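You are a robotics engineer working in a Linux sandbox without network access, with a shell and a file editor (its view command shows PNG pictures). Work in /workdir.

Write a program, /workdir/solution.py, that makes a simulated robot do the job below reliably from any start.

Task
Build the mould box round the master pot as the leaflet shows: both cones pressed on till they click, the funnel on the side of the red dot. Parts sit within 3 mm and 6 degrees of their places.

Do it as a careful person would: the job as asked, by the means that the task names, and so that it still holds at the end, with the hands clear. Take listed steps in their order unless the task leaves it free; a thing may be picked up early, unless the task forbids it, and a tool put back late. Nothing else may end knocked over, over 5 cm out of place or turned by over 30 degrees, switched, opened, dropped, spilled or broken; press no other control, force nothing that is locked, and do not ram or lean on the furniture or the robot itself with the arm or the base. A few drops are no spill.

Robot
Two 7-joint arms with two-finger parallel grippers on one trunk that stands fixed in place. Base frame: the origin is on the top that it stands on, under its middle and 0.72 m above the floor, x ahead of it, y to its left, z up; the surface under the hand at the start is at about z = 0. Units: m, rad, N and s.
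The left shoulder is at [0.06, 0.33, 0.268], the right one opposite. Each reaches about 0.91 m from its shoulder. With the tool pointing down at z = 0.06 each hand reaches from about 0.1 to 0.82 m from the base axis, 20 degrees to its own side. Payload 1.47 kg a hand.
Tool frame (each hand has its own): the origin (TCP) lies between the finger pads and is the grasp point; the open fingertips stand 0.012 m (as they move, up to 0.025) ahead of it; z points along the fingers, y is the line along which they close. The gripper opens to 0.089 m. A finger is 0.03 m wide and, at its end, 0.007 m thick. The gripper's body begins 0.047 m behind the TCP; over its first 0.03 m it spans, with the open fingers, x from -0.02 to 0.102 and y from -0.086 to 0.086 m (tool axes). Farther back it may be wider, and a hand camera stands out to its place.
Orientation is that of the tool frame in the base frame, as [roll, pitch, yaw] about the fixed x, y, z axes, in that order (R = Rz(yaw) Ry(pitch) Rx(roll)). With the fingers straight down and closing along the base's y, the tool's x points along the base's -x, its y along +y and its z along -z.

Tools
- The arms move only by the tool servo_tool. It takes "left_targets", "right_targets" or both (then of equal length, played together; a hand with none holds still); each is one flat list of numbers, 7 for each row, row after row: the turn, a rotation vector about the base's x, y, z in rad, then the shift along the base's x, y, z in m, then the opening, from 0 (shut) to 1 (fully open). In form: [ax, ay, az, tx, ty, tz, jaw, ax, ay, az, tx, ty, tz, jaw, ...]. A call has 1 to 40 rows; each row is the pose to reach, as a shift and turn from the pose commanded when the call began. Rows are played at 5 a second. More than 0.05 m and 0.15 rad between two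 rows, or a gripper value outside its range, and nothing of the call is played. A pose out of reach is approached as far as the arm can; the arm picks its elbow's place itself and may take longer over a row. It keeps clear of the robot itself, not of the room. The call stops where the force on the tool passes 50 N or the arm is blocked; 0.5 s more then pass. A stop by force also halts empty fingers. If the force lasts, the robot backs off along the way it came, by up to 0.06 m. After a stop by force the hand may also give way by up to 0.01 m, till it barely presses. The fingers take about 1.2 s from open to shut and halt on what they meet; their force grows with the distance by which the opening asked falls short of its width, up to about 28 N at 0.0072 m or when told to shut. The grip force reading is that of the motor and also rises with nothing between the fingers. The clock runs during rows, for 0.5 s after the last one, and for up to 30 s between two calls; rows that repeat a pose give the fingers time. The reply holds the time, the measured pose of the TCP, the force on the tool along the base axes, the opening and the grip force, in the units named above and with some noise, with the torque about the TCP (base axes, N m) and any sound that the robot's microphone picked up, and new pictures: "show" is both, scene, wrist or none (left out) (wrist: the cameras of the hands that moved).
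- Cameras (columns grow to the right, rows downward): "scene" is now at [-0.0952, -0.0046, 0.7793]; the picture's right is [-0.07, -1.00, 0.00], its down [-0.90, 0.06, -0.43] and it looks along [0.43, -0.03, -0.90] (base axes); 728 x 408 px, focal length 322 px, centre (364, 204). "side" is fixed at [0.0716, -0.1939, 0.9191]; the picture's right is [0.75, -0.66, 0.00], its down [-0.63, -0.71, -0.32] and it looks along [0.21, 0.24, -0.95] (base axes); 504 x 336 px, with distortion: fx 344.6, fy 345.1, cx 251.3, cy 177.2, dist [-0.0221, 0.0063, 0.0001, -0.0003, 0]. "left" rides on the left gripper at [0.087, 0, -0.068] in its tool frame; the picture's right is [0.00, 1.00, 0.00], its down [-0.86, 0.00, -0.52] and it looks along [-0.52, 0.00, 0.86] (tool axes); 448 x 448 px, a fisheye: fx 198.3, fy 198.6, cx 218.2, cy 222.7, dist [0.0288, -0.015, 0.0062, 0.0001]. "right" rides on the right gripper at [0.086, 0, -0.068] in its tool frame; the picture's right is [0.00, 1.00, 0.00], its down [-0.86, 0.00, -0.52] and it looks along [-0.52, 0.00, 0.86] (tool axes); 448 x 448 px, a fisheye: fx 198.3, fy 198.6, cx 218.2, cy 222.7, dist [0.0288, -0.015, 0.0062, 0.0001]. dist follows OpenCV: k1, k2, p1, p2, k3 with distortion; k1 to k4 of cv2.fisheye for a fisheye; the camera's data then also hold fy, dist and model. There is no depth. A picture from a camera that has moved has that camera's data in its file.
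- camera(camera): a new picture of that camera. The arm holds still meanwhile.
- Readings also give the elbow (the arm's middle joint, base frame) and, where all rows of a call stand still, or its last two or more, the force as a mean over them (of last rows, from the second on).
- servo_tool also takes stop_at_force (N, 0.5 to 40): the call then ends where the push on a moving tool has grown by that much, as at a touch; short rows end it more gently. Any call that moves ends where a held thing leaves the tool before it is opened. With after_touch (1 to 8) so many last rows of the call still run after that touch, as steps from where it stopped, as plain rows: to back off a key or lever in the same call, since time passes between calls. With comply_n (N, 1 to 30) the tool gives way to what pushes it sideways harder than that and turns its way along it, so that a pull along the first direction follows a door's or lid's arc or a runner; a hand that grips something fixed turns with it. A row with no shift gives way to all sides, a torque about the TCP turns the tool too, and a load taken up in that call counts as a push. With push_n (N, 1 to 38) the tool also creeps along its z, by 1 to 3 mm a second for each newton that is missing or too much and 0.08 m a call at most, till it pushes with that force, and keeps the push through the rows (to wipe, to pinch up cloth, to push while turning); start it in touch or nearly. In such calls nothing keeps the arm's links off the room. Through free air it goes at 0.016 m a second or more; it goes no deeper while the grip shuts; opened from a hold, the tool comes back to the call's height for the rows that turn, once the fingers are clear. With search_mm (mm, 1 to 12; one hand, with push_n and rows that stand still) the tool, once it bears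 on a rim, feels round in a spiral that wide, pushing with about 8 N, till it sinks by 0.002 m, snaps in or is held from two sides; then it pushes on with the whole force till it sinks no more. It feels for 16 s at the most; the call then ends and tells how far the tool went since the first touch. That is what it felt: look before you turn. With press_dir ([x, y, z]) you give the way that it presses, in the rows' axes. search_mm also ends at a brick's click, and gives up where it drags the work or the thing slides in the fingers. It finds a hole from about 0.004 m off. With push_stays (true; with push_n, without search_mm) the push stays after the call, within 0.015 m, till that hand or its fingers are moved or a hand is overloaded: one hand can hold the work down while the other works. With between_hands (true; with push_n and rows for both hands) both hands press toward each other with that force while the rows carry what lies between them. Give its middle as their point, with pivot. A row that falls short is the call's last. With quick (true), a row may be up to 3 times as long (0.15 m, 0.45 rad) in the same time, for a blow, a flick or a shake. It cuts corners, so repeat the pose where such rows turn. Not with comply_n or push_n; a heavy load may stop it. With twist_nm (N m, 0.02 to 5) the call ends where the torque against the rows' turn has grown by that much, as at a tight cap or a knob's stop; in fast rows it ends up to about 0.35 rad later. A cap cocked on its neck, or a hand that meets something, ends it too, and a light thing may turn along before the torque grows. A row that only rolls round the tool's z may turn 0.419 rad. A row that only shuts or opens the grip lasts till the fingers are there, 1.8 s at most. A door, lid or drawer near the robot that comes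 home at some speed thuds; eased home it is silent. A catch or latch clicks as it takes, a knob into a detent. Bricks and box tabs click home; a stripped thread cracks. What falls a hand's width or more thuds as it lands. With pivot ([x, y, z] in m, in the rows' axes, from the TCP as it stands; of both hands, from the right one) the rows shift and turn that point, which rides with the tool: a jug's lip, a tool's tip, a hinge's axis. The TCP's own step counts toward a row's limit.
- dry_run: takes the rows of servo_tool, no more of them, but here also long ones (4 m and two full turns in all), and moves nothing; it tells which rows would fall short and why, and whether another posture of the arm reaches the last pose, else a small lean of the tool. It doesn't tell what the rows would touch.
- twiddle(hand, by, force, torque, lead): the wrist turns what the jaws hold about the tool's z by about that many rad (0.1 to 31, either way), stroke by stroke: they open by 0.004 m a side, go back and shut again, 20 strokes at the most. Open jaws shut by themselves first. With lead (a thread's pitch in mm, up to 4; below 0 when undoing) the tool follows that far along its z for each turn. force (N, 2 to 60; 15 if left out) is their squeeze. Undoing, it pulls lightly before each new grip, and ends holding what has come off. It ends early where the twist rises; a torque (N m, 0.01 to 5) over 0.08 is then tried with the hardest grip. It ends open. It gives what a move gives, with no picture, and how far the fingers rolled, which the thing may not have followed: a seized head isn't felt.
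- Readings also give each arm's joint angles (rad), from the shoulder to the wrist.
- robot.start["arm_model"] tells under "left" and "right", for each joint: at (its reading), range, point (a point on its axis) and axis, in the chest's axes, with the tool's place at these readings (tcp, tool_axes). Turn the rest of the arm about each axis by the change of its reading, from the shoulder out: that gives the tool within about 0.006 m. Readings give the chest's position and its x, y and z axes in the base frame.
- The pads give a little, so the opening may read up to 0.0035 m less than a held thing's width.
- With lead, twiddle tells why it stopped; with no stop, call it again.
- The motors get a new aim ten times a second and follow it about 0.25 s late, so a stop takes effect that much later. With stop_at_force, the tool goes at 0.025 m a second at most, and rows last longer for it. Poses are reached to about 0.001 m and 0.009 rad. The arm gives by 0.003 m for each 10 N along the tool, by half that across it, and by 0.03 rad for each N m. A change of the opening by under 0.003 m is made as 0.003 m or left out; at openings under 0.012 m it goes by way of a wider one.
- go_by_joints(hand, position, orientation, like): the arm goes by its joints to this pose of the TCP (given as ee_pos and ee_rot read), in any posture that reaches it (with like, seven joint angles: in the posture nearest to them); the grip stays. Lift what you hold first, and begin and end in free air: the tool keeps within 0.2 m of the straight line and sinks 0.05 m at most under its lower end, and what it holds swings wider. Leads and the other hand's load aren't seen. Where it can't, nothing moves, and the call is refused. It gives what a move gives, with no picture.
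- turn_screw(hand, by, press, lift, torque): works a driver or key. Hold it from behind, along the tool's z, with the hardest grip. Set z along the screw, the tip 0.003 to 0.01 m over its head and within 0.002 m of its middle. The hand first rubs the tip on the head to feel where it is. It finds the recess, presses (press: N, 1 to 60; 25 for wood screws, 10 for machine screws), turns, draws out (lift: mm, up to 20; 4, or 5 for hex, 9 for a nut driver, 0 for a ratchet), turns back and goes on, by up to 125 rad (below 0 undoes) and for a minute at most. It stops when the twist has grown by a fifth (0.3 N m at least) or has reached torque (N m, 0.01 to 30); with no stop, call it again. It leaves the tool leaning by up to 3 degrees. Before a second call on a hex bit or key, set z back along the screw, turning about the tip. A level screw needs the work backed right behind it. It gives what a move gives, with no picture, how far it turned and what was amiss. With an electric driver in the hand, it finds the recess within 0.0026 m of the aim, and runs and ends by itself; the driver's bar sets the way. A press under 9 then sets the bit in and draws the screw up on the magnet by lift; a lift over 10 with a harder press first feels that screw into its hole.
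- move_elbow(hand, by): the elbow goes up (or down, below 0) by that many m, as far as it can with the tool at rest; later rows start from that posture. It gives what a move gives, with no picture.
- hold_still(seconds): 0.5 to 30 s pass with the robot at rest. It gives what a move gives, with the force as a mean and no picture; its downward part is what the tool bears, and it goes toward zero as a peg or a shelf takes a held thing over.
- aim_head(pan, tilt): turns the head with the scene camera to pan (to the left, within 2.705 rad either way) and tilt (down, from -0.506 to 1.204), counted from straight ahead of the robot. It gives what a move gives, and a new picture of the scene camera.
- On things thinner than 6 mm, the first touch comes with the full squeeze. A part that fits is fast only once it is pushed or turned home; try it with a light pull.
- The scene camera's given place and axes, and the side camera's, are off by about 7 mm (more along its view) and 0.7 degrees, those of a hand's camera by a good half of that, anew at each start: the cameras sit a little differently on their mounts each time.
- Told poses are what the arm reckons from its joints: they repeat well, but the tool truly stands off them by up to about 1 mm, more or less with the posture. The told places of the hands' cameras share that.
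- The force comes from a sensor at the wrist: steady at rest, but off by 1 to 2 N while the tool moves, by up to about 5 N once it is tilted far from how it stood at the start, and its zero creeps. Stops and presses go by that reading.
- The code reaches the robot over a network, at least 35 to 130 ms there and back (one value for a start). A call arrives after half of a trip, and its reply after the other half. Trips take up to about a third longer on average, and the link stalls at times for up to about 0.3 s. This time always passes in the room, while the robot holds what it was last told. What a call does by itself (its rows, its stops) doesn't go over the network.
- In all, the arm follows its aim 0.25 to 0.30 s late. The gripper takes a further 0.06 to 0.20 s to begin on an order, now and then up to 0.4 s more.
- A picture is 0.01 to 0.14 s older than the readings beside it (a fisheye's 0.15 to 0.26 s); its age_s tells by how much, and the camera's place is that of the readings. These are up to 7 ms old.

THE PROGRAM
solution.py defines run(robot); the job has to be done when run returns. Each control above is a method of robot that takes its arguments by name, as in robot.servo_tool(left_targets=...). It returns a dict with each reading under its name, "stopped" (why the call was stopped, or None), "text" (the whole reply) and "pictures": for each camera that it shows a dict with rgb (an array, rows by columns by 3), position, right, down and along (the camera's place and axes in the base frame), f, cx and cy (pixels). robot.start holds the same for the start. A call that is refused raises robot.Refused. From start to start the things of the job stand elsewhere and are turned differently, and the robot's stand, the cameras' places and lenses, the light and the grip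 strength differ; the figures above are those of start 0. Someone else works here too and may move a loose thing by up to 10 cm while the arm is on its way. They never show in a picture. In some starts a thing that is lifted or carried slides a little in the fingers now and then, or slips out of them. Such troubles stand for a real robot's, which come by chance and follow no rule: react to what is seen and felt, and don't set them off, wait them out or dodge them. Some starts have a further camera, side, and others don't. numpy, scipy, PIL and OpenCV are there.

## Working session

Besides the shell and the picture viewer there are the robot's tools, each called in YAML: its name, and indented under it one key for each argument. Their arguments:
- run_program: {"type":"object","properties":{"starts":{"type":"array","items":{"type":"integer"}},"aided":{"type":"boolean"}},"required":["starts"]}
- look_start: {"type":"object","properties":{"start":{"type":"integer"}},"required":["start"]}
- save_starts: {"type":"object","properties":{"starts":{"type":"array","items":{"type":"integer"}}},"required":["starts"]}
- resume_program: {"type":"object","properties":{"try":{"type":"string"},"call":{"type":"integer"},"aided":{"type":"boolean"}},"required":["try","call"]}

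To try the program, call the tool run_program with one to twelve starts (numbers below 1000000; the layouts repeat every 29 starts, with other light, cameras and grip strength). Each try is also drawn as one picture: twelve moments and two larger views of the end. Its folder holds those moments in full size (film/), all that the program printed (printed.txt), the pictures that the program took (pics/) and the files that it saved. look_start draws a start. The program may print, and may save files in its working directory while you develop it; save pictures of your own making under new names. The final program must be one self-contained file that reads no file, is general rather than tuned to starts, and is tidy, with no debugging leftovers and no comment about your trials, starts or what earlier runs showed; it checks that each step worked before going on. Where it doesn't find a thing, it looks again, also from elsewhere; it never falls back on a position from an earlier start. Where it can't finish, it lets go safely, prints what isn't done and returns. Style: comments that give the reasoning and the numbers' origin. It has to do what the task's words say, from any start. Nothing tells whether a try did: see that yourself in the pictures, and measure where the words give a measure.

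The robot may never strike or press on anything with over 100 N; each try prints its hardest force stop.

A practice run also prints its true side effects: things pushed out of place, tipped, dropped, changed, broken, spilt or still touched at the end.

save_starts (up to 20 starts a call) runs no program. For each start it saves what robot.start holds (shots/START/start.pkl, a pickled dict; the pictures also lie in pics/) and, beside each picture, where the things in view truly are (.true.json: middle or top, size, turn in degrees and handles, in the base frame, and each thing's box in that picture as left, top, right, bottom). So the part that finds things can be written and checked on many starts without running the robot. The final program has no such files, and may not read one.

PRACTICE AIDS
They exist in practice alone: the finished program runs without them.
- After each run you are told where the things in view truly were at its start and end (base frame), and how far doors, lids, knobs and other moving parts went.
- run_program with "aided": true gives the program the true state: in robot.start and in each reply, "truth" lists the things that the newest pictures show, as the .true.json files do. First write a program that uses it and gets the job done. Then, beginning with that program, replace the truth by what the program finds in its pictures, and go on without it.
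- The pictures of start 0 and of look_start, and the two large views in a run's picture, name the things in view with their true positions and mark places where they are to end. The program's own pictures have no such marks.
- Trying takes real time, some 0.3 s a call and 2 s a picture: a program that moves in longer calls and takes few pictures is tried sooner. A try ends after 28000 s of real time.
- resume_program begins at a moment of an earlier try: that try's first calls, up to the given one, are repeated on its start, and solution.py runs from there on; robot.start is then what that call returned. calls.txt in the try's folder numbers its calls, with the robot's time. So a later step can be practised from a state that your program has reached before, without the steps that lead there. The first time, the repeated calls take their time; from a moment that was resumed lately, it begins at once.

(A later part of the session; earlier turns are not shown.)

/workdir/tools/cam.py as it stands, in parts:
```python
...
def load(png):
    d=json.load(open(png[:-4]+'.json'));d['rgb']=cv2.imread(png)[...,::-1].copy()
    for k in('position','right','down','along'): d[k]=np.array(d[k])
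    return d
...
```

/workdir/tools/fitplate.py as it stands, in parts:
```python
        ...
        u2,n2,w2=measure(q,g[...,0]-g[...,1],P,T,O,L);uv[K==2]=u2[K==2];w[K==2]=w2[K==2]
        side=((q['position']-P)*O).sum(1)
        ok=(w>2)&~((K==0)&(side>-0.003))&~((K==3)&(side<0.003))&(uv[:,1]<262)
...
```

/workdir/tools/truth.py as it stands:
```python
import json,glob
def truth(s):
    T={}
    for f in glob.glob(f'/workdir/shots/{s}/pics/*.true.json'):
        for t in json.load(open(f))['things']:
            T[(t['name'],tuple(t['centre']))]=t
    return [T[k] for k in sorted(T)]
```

View /workdir/view/a.png

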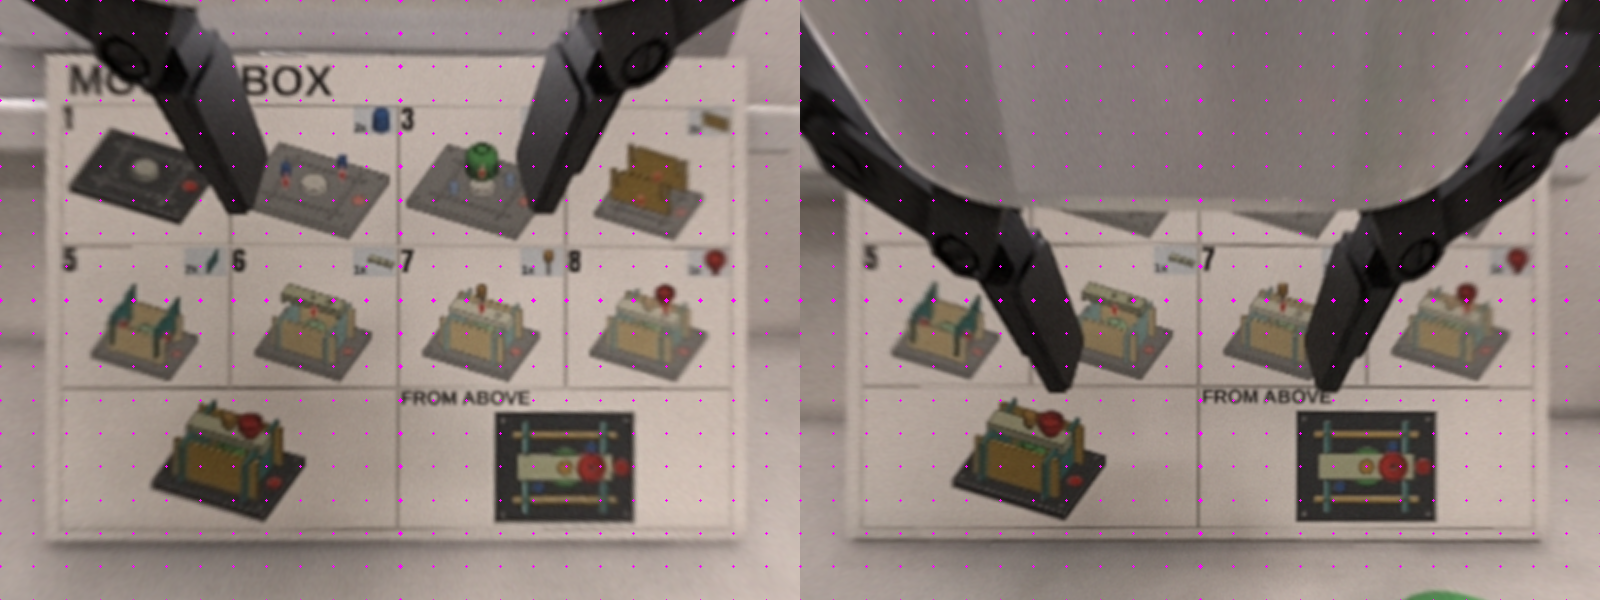

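```bash
mkdir -p /workdir/src; cd /workdir; cat > src/a_geometry.py <<'E'
"""Build the mould box round the master pot, in the leaflet's order.

    cones -> pot -> long walls -> short walls -> bridge -> weight pin -> funnel

The scene camera gives a rough map.  Everything precise comes from the hand cameras:
the known outlines of the parts are fitted to the edges in their pictures.  Just before
a part is put in, the held part and its seat are measured in one and the same picture,
so errors of the arm and of the camera's mount cancel.  The last millimetres are felt.

Poses are 4 x 4 matrices.  Lengths are in metres, except outlines, which are given in
millimetres.  The parts' measures were taken from calibrated pictures of the kit.
"""
import itertools

import cv2
import numpy as np
from scipy.ndimage import gaussian_filter1d
from scipy.spatial.transform import Rotation

MM = 1e-3
DEG = np.pi / 180
UP = np.array([0.0, 0.0, 1.0])


# --------------------------------------------------------------------------- poses

def frame(shift=(0, 0, 0), turn=(0, 0, 0)):
    """A pose from a shift and a rotation vector."""
    pose = np.eye(4)
    pose[:3, :3] = cv2.Rodrigues(np.array(turn, float))[0]
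    pose[:3, 3] = shift
    return pose


def spot(x=0.0, y=0.0, z=0.0, yaw=0.0):
    return frame((x, y, z), (0, 0, yaw))


def inverse(pose):
    return np.linalg.inv(pose)


def carry(pose, points):
    return points @ pose[:3, :3].T + pose[:3, 3]


def shifted(pose, shift):
    return frame(shift) @ pose


def raised(pose, height):
    return shifted(pose, UP * height)


def turned(pose, turn, about):
    """The pose turned by a rotation vector (base axes) about a point."""
    return frame(about, turn) @ shifted(pose, -np.asarray(about))


def turn_between(start, end):
    return Rotation.from_matrix(end[:3, :3] @ start[:3, :3].T).as_rotvec()


def norm(vector):
    return np.linalg.norm(vector, axis=-1)


def unit(vector):
    return vector / (norm(vector)[..., None] + 1e-12)


def wrap(angle):
    return (angle + np.pi) % (2 * np.pi) - np.pi


def azimuth(vector):
    return np.arctan2(vector[1], vector[0])


def level(angle):
    return np.array([np.cos(angle), np.sin(angle), 0.0])


def lean_of(pose):
    """The angle between a part's own z axis and the vertical."""
    return np.arccos(np.clip(pose[2, 2], -1, 1))


def tool_pose(position, heading, tilt=0.0):
    """Fingers down and the camera toward `heading`; a positive tilt lifts the camera's side."""
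    return spot(*position, heading) @ frame(turn=(0, -tilt, 0)) @ np.diag([1.0, -1, -1, 1])


def heading_of(tool):
    return azimuth(tool[:3, 1]) + np.pi / 2


def box_span(origin, rays, low, high):
    """Where rays enter and leave an axis-aligned box (they miss it if enter > leave)."""
    rays = np.where(np.abs(rays) < 1e-9, 1e-9, rays)
    first, second = (low - origin) / rays, (high - origin) / rays
    return np.minimum(first, second).max(-1), np.maximum(first, second).min(-1)


# --------------------------------------------------------------------------- shapes

class Shape:
    """An anticlockwise outline in the x-z plane, either extruded along y or spun round z.

    The origin is the middle of the bottom.  `tint` names the colour channel in which
    the shape stands out; `marks` are further edges on its top, as (channel, points,
    tangents, outward directions).
    """

    def __init__(self, half_outline, tint, thickness=None, marks=()):
        half = np.array(half_outline, float) * MM
        self.outline = np.vstack([half, half[::-1] * [-1, 1]])
        self.tint, self.marks, self.spun = tint, marks, thickness is None
        width = half[:, 0].max()
        self.depth = width if self.spun else thickness * MM / 2
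        self.low = np.array([-width, -self.depth, half[:, 1].min()])
        self.high = np.array([width, self.depth, half[:, 1].max()])
        self.middle = (self.low + self.high) / 2
        self.radius = norm(self.high - self.middle)
        self.sides = np.roll(self.outline, -1, 0) - self.outline
        self.normals = unit(self.sides[:, ::-1] * [1, -1])
        self.ridges = self._spun_ridges(len(half)) if self.spun else self._extruded_ridges()
        self.skin = self._skin()

    def _spun_ridges(self, count):
        rows = []
        for i in range(count):
            radius, height = self.outline[i]
            for angle in np.linspace(0, 2 * np.pi, max(12, int(radius * 2400)), endpoint=False):
                out = level(angle)
                faces = [out * n[0] + UP * n[1] for n in (self.normals[i - 1], self.normals[i])]
                if self._convex(i):
                    rows.append([out * radius + UP * height, np.cross(UP, out), *faces])
        return np.array(rows)

    def _extruded_ridges(self):
        rows, across = [], np.array([0.0, 1.0, 0.0])

        def lift(flat):
            return np.array([flat[0], 0.0, flat[1]])

        for i, corner in enumerate(self.outline):
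            side, face = lift(self.sides[i]), lift(self.normals[i])
            for share in spread(norm(side), 5 * MM):
                for sign in (-1, 1):
                    point = lift(corner) + side * share + across * sign * self.depth
                    rows.append([point, unit(side), face, across * sign])
            if self._convex(i):
                # A wall's ends are only 6 mm wide but tell where it is lengthwise: sample densely.
                for share in spread(2 * self.depth, max(self.depth / 6, 1.2 * MM)):
                    point = lift(corner) + across * (2 * share - 1) * (self.depth - 0.8 * MM)
                    rows.append([point, across, lift(self.normals[i - 1]), face])
        return np.array(rows)

    def _convex(self, i):
        return self.sides[i - 1] @ self.normals[i] < 0

    def _skin(self):
        """Points on the surface, some 5 mm apart: the shape as an obstacle."""
        counts = np.ceil((self.high - self.low) / (5 * MM)).astype(int) + 1
        axes = [np.linspace(*span) for span in zip(self.low, self.high, counts)]
        grid = np.stack(np.meshgrid(*axes), -1).reshape(-1, 3)
        gap = self.distance(grid)
        return np.vstack([grid[(gap < 1e-6) & (gap > -4 * MM)], self.ridges[:, 0]])

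    def distance(self, points):
        """Signed distance of points (in the shape's frame) from its surface."""
        first = np.hypot(points[..., 0], points[..., 1]) if self.spun else points[..., 0]
        offset = np.stack([first, points[..., 2]], -1)[..., None, :] - self.outline
        share = np.clip((offset * self.sides).sum(-1) / (self.sides ** 2).sum(-1), 0, 1)
        gap = norm(offset - share[..., None] * self.sides).min(-1)
        rise = np.where(self.sides[:, 1] == 0, 1e-12, self.sides[:, 1])
        along = offset[..., 1] / rise
        passed = (offset[..., 1] > 0) != (offset[..., 1] > self.sides[:, 1])
        inside = (passed & (offset[..., 0] < along * self.sides[:, 0])).sum(-1) % 2 == 1
        gap = np.where(inside, -gap, gap)
        return gap if self.spun else np.maximum(gap, np.abs(points[..., 1]) - self.depth)

    def edges(self, eye, creases=False):
        """The edges seen from `eye`, as a list like `marks`: silhouette, marks, creases."""
        point, tangent, first, second = self.ridges.transpose(1, 0, 2)
        facing = [((eye - point) * face).sum(1) > 0 for face in (first, second)]
        ridges = np.stack([point, tangent, unit(first + second)], 1)
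        rim = list(ridges[facing[0] != facing[1]])
        if self.spun:
            rim += self._flanks(eye)
        found = [(self.tint, *np.array(rim).transpose(1, 0, 2))]
        found += [mark for mark in self.marks if eye[2] > mark[1][0, 2]]
        if creases:
            chosen = facing[0] & facing[1] & (np.abs(tangent[:, 1]) > 0.9)
            found.append(("crease", *ridges[chosen].transpose(1, 0, 2)))
        return found

    def _flanks(self, eye):
        """The lines along which the sight grazes each cone-shaped section."""
        rows = []
        for i in range(len(self.outline) // 2 - 1):
            (radius, height), side, face = self.outline[i], self.sides[i], self.normals[i]
            if face[0] < 0.05:
                continue
            cosine = (radius - face[1] * (eye[2] - height) / face[0]) / (norm(eye[:2]) + 1e-9)
            for sign in (-1, 1) if abs(cosine) < 1 else ():
                out = level(azimuth(eye) + sign * np.arccos(cosine))
                slope = out * side[0] + UP * side[1]
                for share in spread(norm(side), 2 * MM):
                    rows.append([out * radius + UP * height + slope * share, unit(slope),
                                 out * face[0] + UP * face[1]])
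        return rows

    def blocks(self, eye, points, beyond=False):
        """Which sight lines from the eye to the points (or on beyond them) meet the shape."""
        rays = points - eye
        enter, leave = box_span(eye, rays, self.low, self.high)
        enter = np.maximum(enter, 1.0 if beyond else 0.0)
        leave = leave if beyond else np.minimum(leave, 1.0)
        hit = enter < leave
        if hit.any():
            steps = np.linspace(enter[hit], leave[hit], 14, axis=1)[:, 1:-1, None]
            hit[hit] = (self.distance(eye + steps * rays[hit, None]) < 0).any(1)
        return hit


def spread(length, spacing):
    """Evenly spread shares of a length, clear of its ends."""
    count = max(1, int(round(length / spacing)))
    return (np.arange(count) + 0.5) / count


def disc_mark(tint, x, z, radius):
    out = np.array([level(a) for a in np.linspace(0, 2 * np.pi, 24, endpoint=False)])
    return tint, (np.array([x, 0, z]) + radius * out) * MM, np.cross(UP, out), out


def groove_marks():
    """The upper edges of the four grooves (6.5 mm wide) between their crossings."""
    rows = []
    for along, across, offset, reach in (((1, 0, 0), (0, 1, 0), 44, 46), ((0, 1, 0), (1, 0, 0), 53, 37)):
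        along, across = np.array(along, float), np.array(across, float)
        for side, edge in itertools.product((-1, 1), repeat=2):
            for step in [*np.linspace(-reach, reach, 14), -reach - 17, reach + 17]:
                point = along * step + across * (side * offset + edge * 3.25) + UP * 16
                rows.append([point * MM, along, across * edge])
    return ("dark", *np.array(rows).transpose(1, 0, 2))


# The plate's x axis points at the red dot, the bridge's at the funnel's hole.
PLATE = Shape([(95, 0), (95, 16)], "dark", 150, [groove_marks(), disc_mark("red", 77.5, 16, 11)])
BOSS = Shape([(22.5, 16), (21, 26)], None)
PEG = Shape([(2.5, 0), (2.5, 7.5)], None)
RACK = Shape([(85, 0), (85, 16)], None, 194)
CONE = Shape([(8, 0), (6.4, 17.8), (4.5, 19.2), (1.5, 20)], "blue")
POT = Shape([(25.5, 0), (26, 14), (25.3, 30), (22.5, 39), (16, 44.5), (11.5, 45.5), (11.5, 48)], "green")
LONG_WALL = Shape([(70, 0), (70, 84), (58, 84), (56.5, 80), (56.5, 42), (49.5, 42), (49.5, 80), (48, 84)],
                  "yellow", 6)
SHORT_WALL = Shape([(40.5, 0), (40.5, 42), (47.5, 42), (47.5, 0), (61, 0), (61, 84), (18, 84), (18, 76)],
                   "teal", 6)
BRIDGE = Shape([(57, 8), (57, 0), (64, 0), (64, 24)], "sage", 34,
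               [disc_mark("dark", 0, 24, 4.4), disc_mark("dark", 36, 24, 7.3)])
PIN = Shape([(2, 0), (3.3, 1.5), (3.3, 40), (10, 40), (10, 59), (9, 60)], "brass")
FUNNEL = Shape([(5.3, 0), (6.3, 1.5), (6.3, 12), (9, 12), (20, 30), (20, 42)], "red")

PLATE_TOP = 16 * MM
BOSS_TOP = 26 * MM
PEGS = (spot(36 * MM, 27 * MM, PLATE_TOP), spot(-36 * MM, -27 * MM, PLATE_TOP))

# The walls stand 55 mm apart in the rack, 4 mm above the table, the long ones first.
RACK_SLOTS = [(shape, spot(0, y * MM, 4 * MM)) for shape, y in
              ((LONG_WALL, -82.5), (LONG_WALL, -27.5), (SHORT_WALL, 27.5), (SHORT_WALL, 82.5))]


# --------------------------------------------------------------------------- the gripper

FULL_OPENING = 0.0887
FINGER_WIDTH = 0.030
CAMERA_IN_TOOL = np.array([0.087, 0.0, -0.068])


def tip_ahead(opening):
    """How far the fingertips stand ahead of the TCP; the linkage swings them on an arc."""
    return np.interp(opening, [0, 0.013, 0.027, 0.04, 0.053, 0.071, 0.089],
                     [0.0243, 0.0247, 0.0246, 0.0236, 0.0219, 0.018, 0.012])


def gripper_boxes(opening):
    """The gripper as boxes (low corner, high corner) in the tool frame; the pads come first."""
    tip, pad = tip_ahead(opening) / MM, opening / 2 / MM
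    boxes = []
    for (x, y, z) in (((-15, 15), (pad, pad + 7), (tip - 15, tip)),            # pad
                      ((-15, 15), (pad, pad + 13), (tip - 45, tip - 13)),      # finger
                      ((-15, 15), (pad, pad + 26), (-50, tip - 42)),           # its hinge
                      ((-8, 8), (pad, min(pad + 48, 86)), (-85, tip - 58))):   # knuckle
        boxes += [(x, y, z), (x, (-y[1], -y[0]), z)]
    boxes += [((-23, 33), (-53, 53), (-85, -47)),       # body
              ((-38, 38), (-53, 53), (-160, -85)),
              ((-58, -35), (-20, 20), (-125, -85)),     # block on its back
              ((30, 108), (-18, 18), (-130, -47)),      # camera and bracket
              ((-48, 48), (-48, 48), (-290, -160))]     # wrist
    return np.array(boxes, float).transpose(0, 2, 1) * MM


def clearance(tool, opening, obstacles):
    """The least distance between the gripper and obstacle points (negative: they overlap)."""
    boxes = gripper_boxes(opening)
    points = carry(inverse(tool), obstacles)
    near = ((points > boxes[:, 0].min(0) - 0.02) & (points < boxes[:, 1].max(0) + 0.02)).all(1)
    if not near.any():
        return 0.02
    outside = np.maximum(boxes[:, 0] - points[near, None], points[near, None] - boxes[:, 1])
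    return min(0.02, (norm(np.maximum(outside, 0)) + np.minimum(outside.max(-1), 0)).min())


def lowest_point(tool, opening, boxes=slice(None)):
    """The height of the gripper's lowest corner."""
    corners = gripper_boxes(opening)[boxes] * tool[2, :3]
    return tool[2, 3] + corners.min(1).sum(1).min()
E
cat > src/b_vision.py <<'E'


# --------------------------------------------------------------------------- pictures

# Colour channels, as weights of red, green and blue.  Their weights add up to zero, so
# they ignore grey things and shadows, and they are linear across a blurred edge.
CHANNELS = {"blue": (-0.5, -0.5, 1), "green": (-0.5, 1, -0.5), "red": (1, -0.5, -0.5),
            "yellow": (-0.5, 1, -0.5), "teal": (-1, 0.5, 0.5), "brass": (0.5, 0.5, -1),
            "sage": (-0.8, 1.6, -0.8), "dark": (-1 / 3,) * 3, "crease": (1 / 3,) * 3}
# Colour classes after white balance: hue from, hue to (degrees), saturation from, to.
CLASSES = {"blue": (200, 240, 0.36, 1), "green": (100, 150, 0.33, 1), "red": (345, 372, 0.5, 1),
           "yellow": (41, 60, 0.52, 1), "teal": (160, 198, 0.3, 1), "brass": (28, 54, 0.55, 1),
           "sage": (58, 125, 0.075, 0.3), "wood": (20, 44, 0.3, 0.72)}


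class View:
    """A picture and its camera; `mount` is the correction of the told camera pose."""

    def __init__(self, picture, mount=np.eye(4), tool=None, opening=None):
        self.told = np.eye(4)
        axes = np.stack([picture[key] for key in ("right", "down", "along")], 1)
        self.told[:3, :3] = Rotation.from_matrix(axes).as_matrix()
        self.told[:3, 3] = picture["position"]
        self.pose = self.told @ mount
        self.tool, self.opening = tool, opening
        self.focal = np.array([picture["f"], picture.get("fy", picture["f"])])
        self.centre = np.array([picture["cx"], picture["cy"]])
        self.bend = picture["dist"] if picture.get("model") == "fisheye" else None
        rgb = picture["rgb"].astype(np.float32)
        self.size = np.array(rgb.shape[1::-1])
        self.rgb = rgb * (190 / self._white(rgb)).astype(np.float32)
        self._channels, self._hsv = {}, None

    def _white(self, rgb):
        """The table is the brightest large surface, and grey: it gives the white balance."""
        pixels = rgb[:int(len(rgb) * 0.75):2, ::2].reshape(-1, 3)
        pixels = pixels[np.ptp(pixels, axis=1) < 0.3 * pixels.max(1)]
        bright = pixels.mean(1)
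        return np.median(pixels[bright >= 0.65 * np.percentile(bright, 93)], axis=0)

    @property
    def eye(self):
        return self.pose[:3, 3]

    def _stretch(self, angle):
        return 1 + sum(k * angle ** (2 * i + 2) for i, k in enumerate(self.bend))

    def pixels(self, points, pose=None):
        pose = self.pose if pose is None else pose
        local = (points - pose[:3, 3]) @ pose[:3, :3]
        if self.bend is None:
            scale = 1 / np.maximum(local[..., 2], 1e-6)
        else:
            radius = norm(local[..., :2]) + 1e-12
            angle = np.arctan2(radius, local[..., 2])
            scale = angle * self._stretch(angle) / radius
        return self.centre + self.focal * local[..., :2] * scale[..., None]

    def rays(self, pixels):
        flat = (pixels - self.centre) / self.focal
        radius = norm(flat)[..., None] + 1e-12
        if self.bend is None:
            angle = np.arctan(radius)
        else:
            angle = radius
            for _ in range(5):
                angle = radius / self._stretch(angle)
        return np.concatenate([flat / radius * np.sin(angle), np.cos(angle)], -1) @ self.pose[:3, :3].T

    def on_level(self, pixels, height):
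        """Where the pixels' rays meet a level plane."""
        rays = self.rays(pixels)
        return self.eye + rays * ((height - self.eye[2]) / np.minimum(rays[..., 2:], -1e-3))

    def shows(self, points):
        """Which points lie in the picture, and not behind the camera's own gripper."""
        pixels = self.pixels(points)
        inside = ((pixels > 2) & (pixels < self.size - 3)).all(-1)
        if self.bend is not None:
            inside &= norm(pixels - self.size / 2) < self.size[0] / 2 - 7
        if self.tool is not None:
            back = inverse(self.tool)
            eye = carry(back, self.eye)
            boxes = gripper_boxes(self.opening)[:9]
            enter, leave = box_span(eye, (carry(back, points) - eye)[..., None, :],
                                    boxes[:, 0] - 0.7 * MM, boxes[:, 1] + 0.7 * MM)
            inside &= ~((enter < leave) & (enter < 1) & (leave > 0)).any(-1)
        return inside

    def channel(self, tint):
        if tint not in self._channels:
            self._channels[tint] = self.rgb @ np.float32(CHANNELS[tint])
        return self._channels[tint]

    def mask(self, tint):
        """The pixels of a colour class."""
        if self._hsv is None:
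            smooth = cv2.GaussianBlur(self.rgb, (0, 0), 0.7 if self.bend is None else 1.0)
            self._hsv = cv2.cvtColor(smooth, cv2.COLOR_RGB2HSV).transpose(2, 0, 1)
        hue, saturation, value = self._hsv
        first, last, least, most = CLASSES[tint]
        darkest = 80 if tint == "sage" else 30      # below that, grain makes up colours
        return (((hue - first) % 360 <= last - first) & (saturation >= least)
                & (saturation <= most) & (value > darkest))

    def sample(self, image, points):
        """An image's values at a 2-D array of points in space."""
        return sample(image, self.pixels(points))

    def blobs(self, tint, height, smallest, largest):
        """Patches of a colour whose area, seen square on, lies between two bounds (m^2).

        Each is returned as its pixels' points on the level of `height`.
        """
        mask = self.mask(tint).astype(np.uint8)
        mask = cv2.morphologyEx(mask, cv2.MORPH_CLOSE, np.ones((3, 3), np.uint8))
        count, labels, stats, centres = cv2.connectedComponentsWithStats(mask)
        found = []
        for label in range(1, count):
            centre = self.on_level(centres[label], height)
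            pixel = norm(np.cross(*(self.rays(centres[label] + np.eye(2)) - self.rays(centres[label]))))
            area = stats[label, cv2.CC_STAT_AREA] * pixel * norm(centre - self.eye) ** 2
            if smallest < area < largest and stats[label, cv2.CC_STAT_AREA] > 5:
                found.append(self.on_level(np.argwhere(labels == label)[:, ::-1], height))
        return found


def sample(image, pixels, smoothness=cv2.INTER_LINEAR):
    pixels = np.clip(pixels, -10, 2000).astype(np.float32)
    return cv2.remap(image.astype(np.float32, copy=False), pixels[..., 0], pixels[..., 1], smoothness,
                     borderMode=cv2.BORDER_REPLICATE)


# --------------------------------------------------------------------------- fitting outlines

def find_edges(view, tint, points, tangents, outward, reach):
    """Seek each model edge up to `reach` pixels across itself.

    Returns the pixels found, the directions of search and which edges were found.
    """
    pixels = view.pixels(points)
    along = unit(view.pixels(points + 1e-4 * tangents) - pixels)
    across = along[:, ::-1] * [1, -1]
    across *= np.where(((view.pixels(points + 1e-4 * outward) - pixels) * across).sum(1) < 0, -1, 1)[:, None]
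    steps = np.arange(-reach - 2, reach + 2.01, 0.5)
    line = pixels[:, None] + steps[:, None] * across[:, None]
    profile = np.mean([sample(view.channel(tint), line + k * along[:, None], cv2.INTER_CUBIC)
                       for k in (-1, 0, 1)], axis=0)
    # The channel falls on leaving the shape; at a crease either face may be the lighter.
    fall = -2 * gaussian_filter1d(profile, 1.5, axis=1, order=1)
    fall = np.abs(fall) if tint == "crease" else fall
    before, here, after = fall[:, 2:-4], fall[:, 3:-3], fall[:, 4:-2]
    merit = np.where((here >= before) & (here > after), here, 0) * np.exp(-0.7 * (steps[3:-3] / reach) ** 2)
    best = np.arange(len(points)), merit.argmax(1)
    before, here, after = before[best], here[best], after[best]
    offset = steps[3:-3][best[1]] + 0.25 * np.clip((before - after) / (before - 2 * here + after - 1e-9), -1, 1)
    return pixels + offset[:, None] * across, across, (merit[best] > 0) & (here > 1.8)


def seen_edges(view, shape, pose, others, reach, creases=False):
    """Match a shape's unhidden edges: (model points, pixels, directions, found)."""
    eye = carry(inverse(pose), view.eye)
    matches = []
    for kind, (tint, points, tangents, outward) in enumerate(shape.edges(eye, creases)):
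        # Test a point just off the edge: it must be in sight, and for a silhouette
        # nothing of the same colour may lie behind it.
        aside = unit(np.cross(tangents, eye - points))
        aside *= np.sign((aside * outward).sum(1))[:, None]
        probe = points + (aside * norm(points - eye)[:, None] / 200 if kind == 0 else unit(eye - points) * MM)
        probe = carry(pose, probe)
        keep = view.shows(probe)
        for other, place in [(shape, pose), *others]:
            if not keep.any():
                break
            back = inverse(place)
            local = carry(back, view.eye), carry(back, probe[keep])
            hidden = other.blocks(*local)
            if kind == 0 and other.tint == tint:
                hidden |= other.blocks(*local, beyond=True)
            keep[keep] = ~hidden
        if shape is PIN:        # the steel shaft has no colour: its edges show by brightness alone
            groups = [(tint, keep & (points[:, 2] > 39 * MM)), ("crease", keep & (points[:, 2] <= 39 * MM))]
        else:
            groups = [(tint, keep)]
        for channel, chosen in groups:
            if chosen.any():
                turn = pose[:3, :3].T
                matches.append((points[chosen], *find_edges(view, channel, carry(pose, points[chosen]),
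                                                            tangents[chosen] @ turn, outward[chosen] @ turn, reach)))
    return [np.concatenate(column) for column in zip(*matches)] if matches else None


class Fit:
    """Fit parameters so that shapes' edges lie on the pictures' edges.

    layout(x) lists (shape, pose) and lens(x), if given, is the camera mount's correction.
    `doubt` holds the parameters' standard deviations about zero, their prior value.
    The result has x, the first shape's pose, and `share` of `count` edge points that
    lie within a pixel of an edge.
    """

    def __init__(self, views, layout, doubt, reaches, others=(), lens=None, creases=False, start=None):
        self.layout, self.lens, self.doubt = layout, lens, np.array(doubt, float)
        self.x = np.zeros(len(doubt)) if start is None else np.array(start, float)
        for reach in reaches:
            self.matches = self._match(views, others, reach, creases)
            if not self.matches:
                break
            for _ in range(3):
                self._improve(max(0.35, reach / 4))
        self.pose = layout(self.x)[0][1]
        self.share = self.count = self.merit = 0
        if self.matches:
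            found = np.concatenate([match[-1] for match in self.matches])
            miss = np.where(found, self._misses(self.x), 9)
            self.count, self.share = len(found), np.mean(np.abs(miss) < 1)
            self.merit = np.mean(1 / (1 + (miss / 0.5) ** 2))

    def _match(self, views, others, reach, creases):
        things, matches = self.layout(self.x), []
        for view in views:
            if self.lens:
                view.pose = view.told @ self.lens(self.x)
            for i, thing in enumerate(things):
                match = seen_edges(view, *thing, [*others, *things[:i], *things[i + 1:]], reach, creases)
                if match:
                    matches.append((view, i, *match))
        return matches

    def _misses(self, x):
        things = self.layout(x)
        lens = self.lens(x) if self.lens else None
        return np.concatenate([
            ((view.pixels(carry(things[i][1], points), view.told @ lens if self.lens else None) - pixels)
             * across).sum(1) for view, i, points, pixels, across, _ in self.matches])

    def _improve(self, scale):
        """One Gauss-Newton step with Cauchy weights; an edge counts as good to 0.5 pixels."""
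        miss = self._misses(self.x)
        slopes = np.stack([(self._misses(self.x + step) - miss) * 1e3 for step in np.diag(self.doubt) * 1e-3], 1)
        found = np.concatenate([match[-1] for match in self.matches])
        weight = found / (1 + (miss / scale) ** 2) / 0.5 ** 2
        normal = slopes.T @ (slopes * weight[:, None]) + np.eye(len(self.x))
        self.x = self.x - self.doubt * np.linalg.solve(normal, slopes.T @ (weight * miss) + self.x / self.doubt)


def fit_free(views, shape, guess, shift, turn, reaches, others=(), axes=np.eye(3), **options):
    """Fit one shape that may be off its guess by `shift` along and `turn` about three axes."""
    middle = carry(guess, shape.middle)

    def layout(x):
        return [(shape, shifted(turned(guess, axes @ x[3:], middle), axes @ x[:3]))]

    doubt = np.maximum([*np.broadcast_to(shift, 3), *np.broadcast_to(turn, 3)], 1e-6)
    return Fit(views, layout, doubt, reaches, others, **options)


# --------------------------------------------------------------------------- the rough map

def grid_on(origin, first, second, spans, pitch):
    """Points on a plane: rows run along `second`, columns along `first`."""
    columns, rows = (np.arange(low, high, pitch) for low, high in spans)
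    return np.asarray(origin) + columns[None, :, None] * first + rows[:, None, None] * second


def best_match(image, template):
    _, score, _, corner = cv2.minMaxLoc(cv2.matchTemplate(image, template, cv2.TM_CCOEFF_NORMED))
    return score, corner[::-1]


def find_plate(view):
    """The plate's pose from its pattern on the table: dark, with a light boss and a red dot."""
    pitch = 4 * MM
    table = grid_on(UP * PLATE_TOP, level(0), level(np.pi / 2), ((-0.05, 0.8), (-0.7, 0.7)), pitch)
    image = np.dstack([np.minimum(-view.sample(view.channel("dark"), table), 170),
                       view.sample(view.channel("red"), table)])
    best = 0.55, None
    for yaw in np.arange(0, 360, 5) * DEG:
        x, y, _ = grid_on((0, 0, 0), level(-yaw), level(np.pi / 2 - yaw), ((-0.104, 0.105),) * 2, pitch).T
        dark = (np.abs(x) < PLATE.high[0]) & (np.abs(y) < PLATE.high[1]) & (np.hypot(x, y) > BOSS.depth)
        template = np.dstack([170 - 110 * dark.T, 150 * (np.hypot(x - 77.5 * MM, y) < 11 * MM).T])
        score, (row, column) = best_match(image, template.astype(np.float32))
        if score > best[0]:
            best = score, spot(*table[row, column, :2] + 0.104, 0, yaw)
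    return best[1]


def find_rack(view, plate):
    """The rack's pose: where its walls cover the yellow and the teal best."""
    masks = {shape: cv2.GaussianBlur(view.mask(shape.tint).astype(np.float32), (0, 0), 1.5)
             for shape in (LONG_WALL, SHORT_WALL)}
    face = grid_on((0, 0, 0), level(0), UP, ((-0.058, 0.06), (0.045, 0.085)), 0.0128).reshape(-1, 3)

    def cover(pose):
        return np.mean([view.sample(masks[shape], carry(pose @ slot, face)[None]) for shape, slot in RACK_SLOTS])

    guesses = [spot(*points.mean(0)[:2], 0, yaw) @ spot(y=-0.055)
               for points in view.blobs("teal", 0.06, 20e-4, 300e-4)
               for yaw in np.arange(0, 360, 15) * DEG if norm(points.mean(0) - plate[:3, 3]) < 0.45]
    if not guesses:
        return None
    best = max(guesses, key=cover)
    for step in np.repeat([0.02, 0.01, 0.005, 0.0025], 3):
        best = max((best @ spot(x * step, y * step, 0, yaw * step * 8)
                    for x, y, yaw in itertools.product((0, -1, 1), repeat=3)), key=cover)
    return best if cover(best) > 0.5 else None


# The leaflet (420 x 295 mm) leans back by 30 degrees.  Its frame lies in the middle of its
# lower edge, with x pointing behind it.  Its drawings: mm to the right, mm up the sheet,
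# half width, half height, darkness.
LEAFLET_UP = np.array([0.5, 0.0, 0.866])
LEAFLET_DRAWINGS = [(-102, 50, 42, 32, 0.7), (100, 47, 46, 37, 0.75), (-152, 220, 38, 24, 0.75),
                    *((right, 220, 38, 24, 0.45) for right in (-51, 50, 151)),
                    *((right, 125, 30, 24, 0.35) for right in (-152, -51, 50, 151))]
LEAFLET = Shape([(210, 0), (210, 295)], None, 4)
LEAFLET_SHEET = frame(turn=(0, 30 * DEG, 0)) @ spot(yaw=np.pi / 2)


def find_leaflet(view, plate):
    """The leaflet's pose: where its sheet would have to stand to show its drawings so."""
    pitch = 7 * MM
    right, up, _ = grid_on((0, 0, 0), level(0), level(np.pi / 2), ((-210, 211), (0, 260)), pitch / MM).T
    template = sum(dark * (np.hypot((right - x) / a, (up - y) / b) < 1) for x, y, a, b, dark in LEAFLET_DRAWINGS)
    template = cv2.GaussianBlur(template.T.astype(np.float32), (0, 0), 0.8)
    darkness = cv2.GaussianBlur(view.channel("dark"), (0, 0), 1.2)
    best = 0.45, None
    for ahead, yaw in itertools.product(np.arange(0.08, 0.36, 0.005), np.arange(-15, 16, 2.5) * DEG):
        pose = spot(plate[0, 3] + ahead, plate[1, 3], 0, yaw)
        sheet = carry(pose, grid_on((0, 0, 0), level(-np.pi / 2), LEAFLET_UP, ((-0.45, 0.45), (0, 0.26)), pitch))
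        score, (_, column) = best_match(view.sample(darkness, sheet), template)
        if score > best[0]:
            best = score, spot(*sheet[0, column + template.shape[1] // 2], yaw)
    return best[1]
E
cat > build.sh <<'E'
#!/bin/bash
# dev build keeps lines tagged #DBG; "final" strips them
cd /workdir
if [ "$1" = final ]; then cat src/[a-d]_*.py | grep -v '#DBG' > solution.py
else cat src/[a-d]_*.py src/z_debug.py $1 > solution.py; fi
python -c "import ast;ast.parse(open('/workdir/solution.py').read())"
E
chmod +x build.sh; touch src/z_debug.py; ./build.sh
cat > tools/t_survey.py <<'E'
import sys,time,pickle;sys.path[:0]=['/workdir','/workdir/tools']
from solution import *
from truth import truth
for s in range(40):
    d=pickle.load(open(f'shots/{s}/start.pkl','rb'));T=truth(s)
    v=View(d['pictures']['scene']);t0=time.time()
    lw=[t for t in T if t['name']=='short wall'][0]['centre'];rc=np.array([lw[0]-.0275,lw[1]])
    pl=find_plate(v);t1=time.time()
    if pl is None: print(s,'no plate');continue
    off=pl[:2,3]-(rc-[0,.215])
    rk=find_rack(v,pl);t2=time.time();lf=find_leaflet(v,pl);t3=time.time()
    L=[t for t in T if t['name'].startswith('mould box')][0];ly=np.radians(L['yaw']+90)
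    f=lambda p,c,y:None if p is None else (np.round((p[:2,3]-c-off)*1000).tolist(),round(np.degrees(wrap(azimuth(p[:3,0])-y))))
    print(s,'plate',np.round(off*1000),round(np.degrees(azimuth(pl[:3,0]))),'rack',f(rk,rc,-np.pi/2),'leaf',f(lf,np.array(L['centre'][:2])-.094*level(ly)[:2],ly),np.round([t1-t0,t2-t1,t3-t2],1))
E
python tools/t_survey.py
```

```text
Traceback (most recent call last):
  File "/workdir/tools/t_survey.py", line 2, in <module>
    from solution import *
  File "/workdir/solution.py", line 253, in <module>
    BOSS = Shape([(22.5, 16), (21, 26)], None)
  File "/workdir/solution.py", line 128, in __init__
    self.skin = self._skin()
                ~~~~~~~~~~^^
  File "/workdir/solution.py", line 169, in _skin
    return np.vstack([grid[(gap < 1e-6) & (gap > -4 * MM)], self.ridges[:, 0]])
                                                            ~~~~~~~~~~~^^^^^^
IndexError: too many indices for array: array is 1-dimensional, but 2 were indexed
```

```bash
cd /workdir; sed -i 's/return self.sides\[i - 1\] @ self.normals\[i\] < 0/return self.sides[i - 1] @ self.normals[i] > 0/' src/a_geometry.py; ./build.sh; python tools/t_survey.py
```

```text
0 plate [3. 0.] -90 rack ([3.0, -3.0], -1) leaf None [0.3 0.  0.4]
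1 plate [-5.  4.] -90 rack ([3.0, -1.0], -2) leaf ([10.0, 4.0], 0) [0.3 0.  0.4]
2 plate [1. 2.] -90 rack ([-7.0, -3.0], 1) leaf ([6.0, -0.0], 2) [0.3 0.  0.4]
3 plate [-9.  0.] -90 rack ([1.0, -10.0], 0) leaf ([4.0, -2.0], 0) [0.3 0.  0.4]
4 plate [-1. -2.] -90 rack ([2.0, -2.0], -1) leaf ([9.0, 2.0], -2) [0.3 0.  0.4]
5 plate [-13.   6.] -90 rack ([-0.0, -11.0], -2) leaf ([12.0, -208.0], 3) [0.3 0.  0.4]
6 plate [3. 0.] -90 rack ([-6.0, -7.0], 0) leaf ([-0.0, 0.0], 0) [0.4 0.  0.4]
7 plate [-11.   8.] -90 rack ([1.0, -13.0], -1) leaf ([2.0, -1.0], -1) [0.3 0.  0.4]
8 plate [-11.   8.] -90 rack ([2.0, -7.0], -1) leaf ([6.0, 0.0], -2) [0.4 0.  0.4]
9 plate [-21.   8.] -90 rack ([2.0, -8.0], -1) leaf ([2.0, -0.0], -1) [0.4 0.  0.4]
10 plate [-7.  2.] -90 rack None leaf ([1.0, 3.0], 0) [0.3 0.  0.4]
11 plate [-9.  4.] -90 rack ([4.0, -0.0], -1) leaf ([6.0, 2.0], -1) [0.3 0.  0.4]
12 plate [-1. 10.] -90 rack ([-0.0, -10.0], 0) leaf ([8.0, 3.0], -2) [0.3 0.  0.4]
13 plate [-13.  -6.] -90 rack ([4.0, -1.0], -1) leaf ([7.0, -1.0], -1) [0.4 0.  0.4]
14 plate [-5.  0.] -90 rack ([3.0, -5.0], -2) leaf ([10.0, -7.0], 2) [0.4 0.1 0.6]
15 plate [-11.   0.] -90 rack ([-2.0, -10.0], 0) leaf ([2.0, -0.0], -3) [0.5 0.  0.5]
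16 plate [5. 6.] -90 rack ([-1.0, -11.0], -1) leaf ([5.0, -7.0], 0) [0.3 0.  0.4]
17 plate [-5. 10.] -90 rack None leaf ([7.0, -0.0], 0) [0.3 0.  0.4]
18 plate [15. -2.] -90 rack ([-5.0, -4.0], -1) leaf ([7.0, 4.0], -2) [0.3 0.  0.4]
19 plate [9. 8.] -90 rack ([-3.0, -6.0], -2) leaf ([10.0, -2.0], 1) [0.3 0.  0.4]
20 plate [-5. -2.] -90 rack ([-0.0, -11.0], -1) leaf ([-1.0, 1.0], -2) [0.3 0.  0.4]
21 plate [-11.  12.] -90 rack ([2.0, -4.0], -1) leaf ([9.0, -0.0], 0) [0.3 0.  0.4]
22 plate [-5.  4.] -90 rack ([-3.0, -4.0], -1) leaf ([6.0, 2.0], -1) [0.3 0.  0.4]
23 plate [-9. 12.] -90 rack None leaf ([-5.0, 0.0], -2) [0.3 0.  0.4]
24 plate [-5. 20.] -90 rack ([-0.0, -7.0], 0) leaf ([5.0, -3.0], -1) [0.3 0.  0.4]
25 plate [19.  6.] -90 rack ([-7.0, 2.0], -1) leaf ([9.0, 3.0], -2) [0.3 0.  0.4]
26 plate [-9.  8.] -90 rack ([1.0, -7.0], -1) leaf ([1.0, -3.0], 2) [0.3 0.  0.4]
27 plate [ 17. -12.] -90 rack ([-6.0, -7.0], -1) leaf ([4.0, 2.0], 0) [0.3 0.  0.4]
28 plate [-1.  8.] -90 rack ([4.0, -10.0], -1) leaf ([1.0, -0.0], 0) [0.3 0.  0.4]
29 plate [-1. 12.] -90 rack ([1.0, -6.0], 0) leaf ([8.0, -6.0], 1) [0.3 0.  0.4]
30 plate [ 3. 12.] -90 rack None leaf ([6.0, 4.0], -2) [0.3 0.  0.4]
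31 plate [5. 6.] -90 rack ([-1.0, -0.0], -1) leaf ([3.0, -7.0], 0) [0.3 0.  0.4]
32 plate [ 3. -4.] -90 rack ([-0.0, -10.0], -1) leaf ([4.0, -2.0], 0) [0.3 0.  0.4]
33 plate [-5. -6.] -90 rack ([-5.0, -11.0], 0) leaf ([-9.0, -5.0], 6) [0.3 0.  0.4]
34 plate [-9.  6.] -90 rack ([-1.0, -10.0], -1) leaf ([-1.0, -6.0], 3) [0.3 0.  0.4]
35 plate [-9.  4.] -90 rack ([-4.0, -2.0], 0) leaf ([5.0, 7.0], 0) [0.3 0.  0.4]
36 plate [-11.  12.] -90 rack None leaf ([2.0, 5.0], -1) [0.3 0.  0.4]
37 plate [-11.   8.] -90 rack ([-2.0, -14.0], -1) leaf ([-4.0, 0.0], -2) [0.3 0.  0.4]
38 plate [3. 4.] -90 rack ([1.0, -6.0], -1) leaf ([7.0, -0.0], 2) [0.3 0.  0.4]
39 plate [-23.   2.] -90 rack None leaf ([1.0, 3.0], 0) [0.3 0.  0.4]
```

```bash
cd /workdir; cat > tools/t_col.py <<'E'
import sys,time,pickle;sys.path[:0]=['/workdir','/workdir/tools']
from solution import *
from truth import truth
import collections
S=collections.defaultdict(list);A=collections.defaultdict(list);FP=collections.defaultdict(list)
K={'register cone':('blue',.007),'master pot':('green',.024),'small funnel':('red',.028),'weight pin':('brass',.01),'pouring bridge':('sage',.02)}
for s in range(40):
    d=pickle.load(open(f'shots/{s}/start.pkl','rb'));T=truth(s)
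    lw=[t for t in T if t['name']=='short wall'][0]['centre'];pc=np.array([lw[0]-.0275,lw[1]-.215,0])
    L=[t for t in T if t['name'].startswith('mould box')][0]['centre']
    for cam in('scene','left','right'):
        v=View(d['pictures'][cam]);v.mask('red')
        for name,(tint,h) in K.items():
            B=v.blobs(tint,h,0.3e-4,150e-4)
            tt=[np.array(t['centre']) for t in T if t['name']==name]
            used=set()
            for c in tt:
                dd=[norm(b.mean(0)[:2]-c[:2]) for b in B]
                if not B or min(dd)>0.045:
                    if cam=='scene': print('miss',s,cam,name,c)
                    continue
                i=int(np.argmin(dd));used.add(i);b=B[i]
                px=np.round(v.pixels(b)).astype(int);hsv=v._hsv[:,px[:,1],px[:,0]]
                ce=v.pixels(b.mean(0));pix=norm(np.cross(*(v.rays(ce+np.eye(2))-v.rays(ce))))
                S[name,cam=='scene'].append([*np.median(hsv,1),len(b)*pix*norm(b.mean(0)-v.eye)**2*1e4])
            for i,b in enumerate(B):
                m=b.mean(0)
                if i in used or abs(m[1]-pc[1])>.47 or m[0]<-.03 or (m[0]>L[0]-.1 and abs(m[1]-L[1])<.3) or m[0]>.7: continue
                if abs(m[0]-pc[0])<.12 and abs(m[1]-pc[1]-.215)<.12: continue
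                px=np.round(v.pixels(b)).astype(int);hsv=v._hsv[:,px[:,1],px[:,0]]
                ce=v.pixels(m);pix=norm(np.cross(*(v.rays(ce+np.eye(2))-v.rays(ce))))
                FP[name].append((s,cam,np.round((m-pc)[:2],2).tolist(),np.round([*np.median(hsv,1),len(b)*pix*norm(m-v.eye)**2*1e4],2).tolist()))
np.set_printoptions(suppress=True,precision=2,linewidth=200)
for k in sorted(S): print(k,len(S[k]),*np.percentile(S[k],[0,10,50,100],axis=0).T)
for k,v in FP.items():
    print(k,len(v))
    for f in v[:9]: print('   ',f)
E
python tools/t_col.py
```

```text
miss 5 scene weight pin [ 0.396 -0.344  0.01 ]
miss 8 scene weight pin [ 0.424 -0.208  0.01 ]
miss 14 scene weight pin [ 0.291 -0.277  0.01 ]
miss 16 scene weight pin [ 0.043 -0.155  0.01 ]
miss 17 scene weight pin [0.162 0.014 0.01 ]
miss 20 scene weight pin [ 0.272 -0.097  0.01 ]
miss 21 scene weight pin [0.115 0.032 0.01 ]
miss 23 scene weight pin [ 0.234 -0.046  0.01 ]
miss 26 scene register cone [ 0.516 -0.212  0.007]
miss 26 scene weight pin [ 0.252 -0.251  0.01 ]
miss 30 scene weight pin [0.163 0.212 0.01 ]
miss 31 scene weight pin [ 0.396 -0.111  0.01 ]
miss 32 scene weight pin [ 0.186 -0.061  0.01 ]
miss 34 scene weight pin [ 0.396 -0.344  0.01 ]
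('master pot', False) 58 [125.   128.45 130.11 132.82] [0.42 0.45 0.45 0.47] [ 68.17 122.19 150.41 195.81] [ 1.19 14.62 20.46 22.45]
('master pot', True) 40 [125.65 126.44 128.44 131.36] [0.43 0.44 0.45 0.46] [117.06 126.42 154.73 176.06] [14.53 18.39 19.76 22.72]
('pouring bridge', False) 62 [76.71 81.8  87.39 98.59] [0.08 0.08 0.1  0.12] [120.05 150.51 177.9  229.23] [ 6.39 19.47 35.4  43.79]
('pouring bridge', True) 40 [73.11 75.59 82.14 94.67] [0.08 0.09 0.1  0.12] [148.09 154.69 171.59 214.28] [26.83 35.54 41.69 48.53]
('register cone', False) 132 [215.91 217.96 218.93 221.42] [0.39 0.44 0.49 0.56] [ 95.04 119.66 152.02 208.81] [0.62 1.27 1.91 2.86]
('register cone', True) 79 [217.96 218.44 219.3  221.08] [0.4  0.43 0.47 0.54] [ 88.41 111.11 140.1  187.65] [0.66 1.13 1.63 2.38]
('small funnel', False) 56 [2.14 2.61 3.05 4.69] [0.57 0.6  0.69 0.85] [ 65.83  73.99 100.58 162.73] [ 0.9   3.96  9.53 11.14]
('small funnel', True) 40 [1.96 2.54 3.25 4.62] [0.65 0.69 0.77 0.84] [ 58.69  70.72  88.16 135.43] [ 6.11  7.98  9.17 11.03]
('weight pin', False) 43 [37.5  38.4  39.14 40.77] [0.56 0.57 0.58 0.62] [118.02 130.36 151.66 200.46] [0.37 0.48 0.85 2.07]
('weight pin', True) 27 [37.06 37.7  38.84 40.99] [0.56 0.57 0.6  0.64] [102.42 110.34 131.36 167.79] [0.43 0.51 0.79 1.56]
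small funnel 115
    (0, 'scene', [0.0, -0.08], [1.38, 0.55, 185.98, 1.82])
    (0, 'left', [0.0, -0.07], [1.79, 0.58, 181.49, 2.08])
    (0, 'right', [0.01, -0.08], [2.19, 0.59, 196.63, 2.38])
    (1, 'scene', [-0.0, -0.07], [2.61, 0.59, 183.23, 1.94])
    (1, 'left', [-0.0, -0.07], [2.43, 0.55, 169.49, 1.4])
    (1, 'right', [0.0, -0.08], [1.96, 0.61, 207.48, 2.45])
    (2, 'scene', [-0.01, -0.08], [2.55, 0.6, 192.14, 2.35])
    (2, 'left', [-0.0, -0.07], [2.04, 0.58, 187.33, 1.75])
    (2, 'right', [-0.0, -0.08], [1.84, 0.59, 195.93, 2.46])
weight pin 27
    (0, 'scene', [0.01, -0.27], [33.02, 0.58, 69.26, 0.6])
    (2, 'scene', [0.01, -0.28], [33.94, 0.62, 66.97, 0.51])
    (5, 'right', [0.04, -0.32], [40.34, 0.58, 156.51, 0.3])
    (6, 'scene', [0.01, -0.27], [31.74, 0.61, 78.88, 0.87])
    (7, 'scene', [-0.0, -0.26], [29.56, 0.71, 40.73, 0.52])
    (9, 'scene', [-0.02, -0.26], [33.69, 0.66, 72.08, 0.52])
    (10, 'scene', [-0.0, -0.27], [34.07, 0.59, 64.08, 0.57])
    (11, 'right', [0.09, -0.11], [39.41, 0.6, 144.95, 0.71])
    (12, 'scene', [0.01, -0.26], [34.51, 0.61, 65.72, 0.6])
pouring bridge 133
    (0, 'scene', [0.16, -0.07], [124.01, 0.12, 147.0, 0.5])
    (0, 'scene', [0.1, -0.1], [123.46, 0.15, 101.15, 0.72])
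    (0, 'left', [0.1, -0.1], [122.24, 0.11, 133.68, 0.37])
    (0, 'left', [0.12, -0.12], [122.46, 0.13, 142.38, 0.74])
    (0, 'left', [0.14, -0.07], [120.95, 0.13, 130.84, 0.57])
    (0, 'left', [0.15, -0.12], [120.48, 0.11, 145.18, 0.77])
    (0, 'right', [0.1, -0.11], [123.52, 0.21, 106.86, 1.18])
    (1, 'left', [-0.11, -0.31], [70.64, 0.11, 106.01, 5.63])
    (1, 'left', [-0.03, -0.14], [122.28, 0.2, 100.06, 1.08])
```

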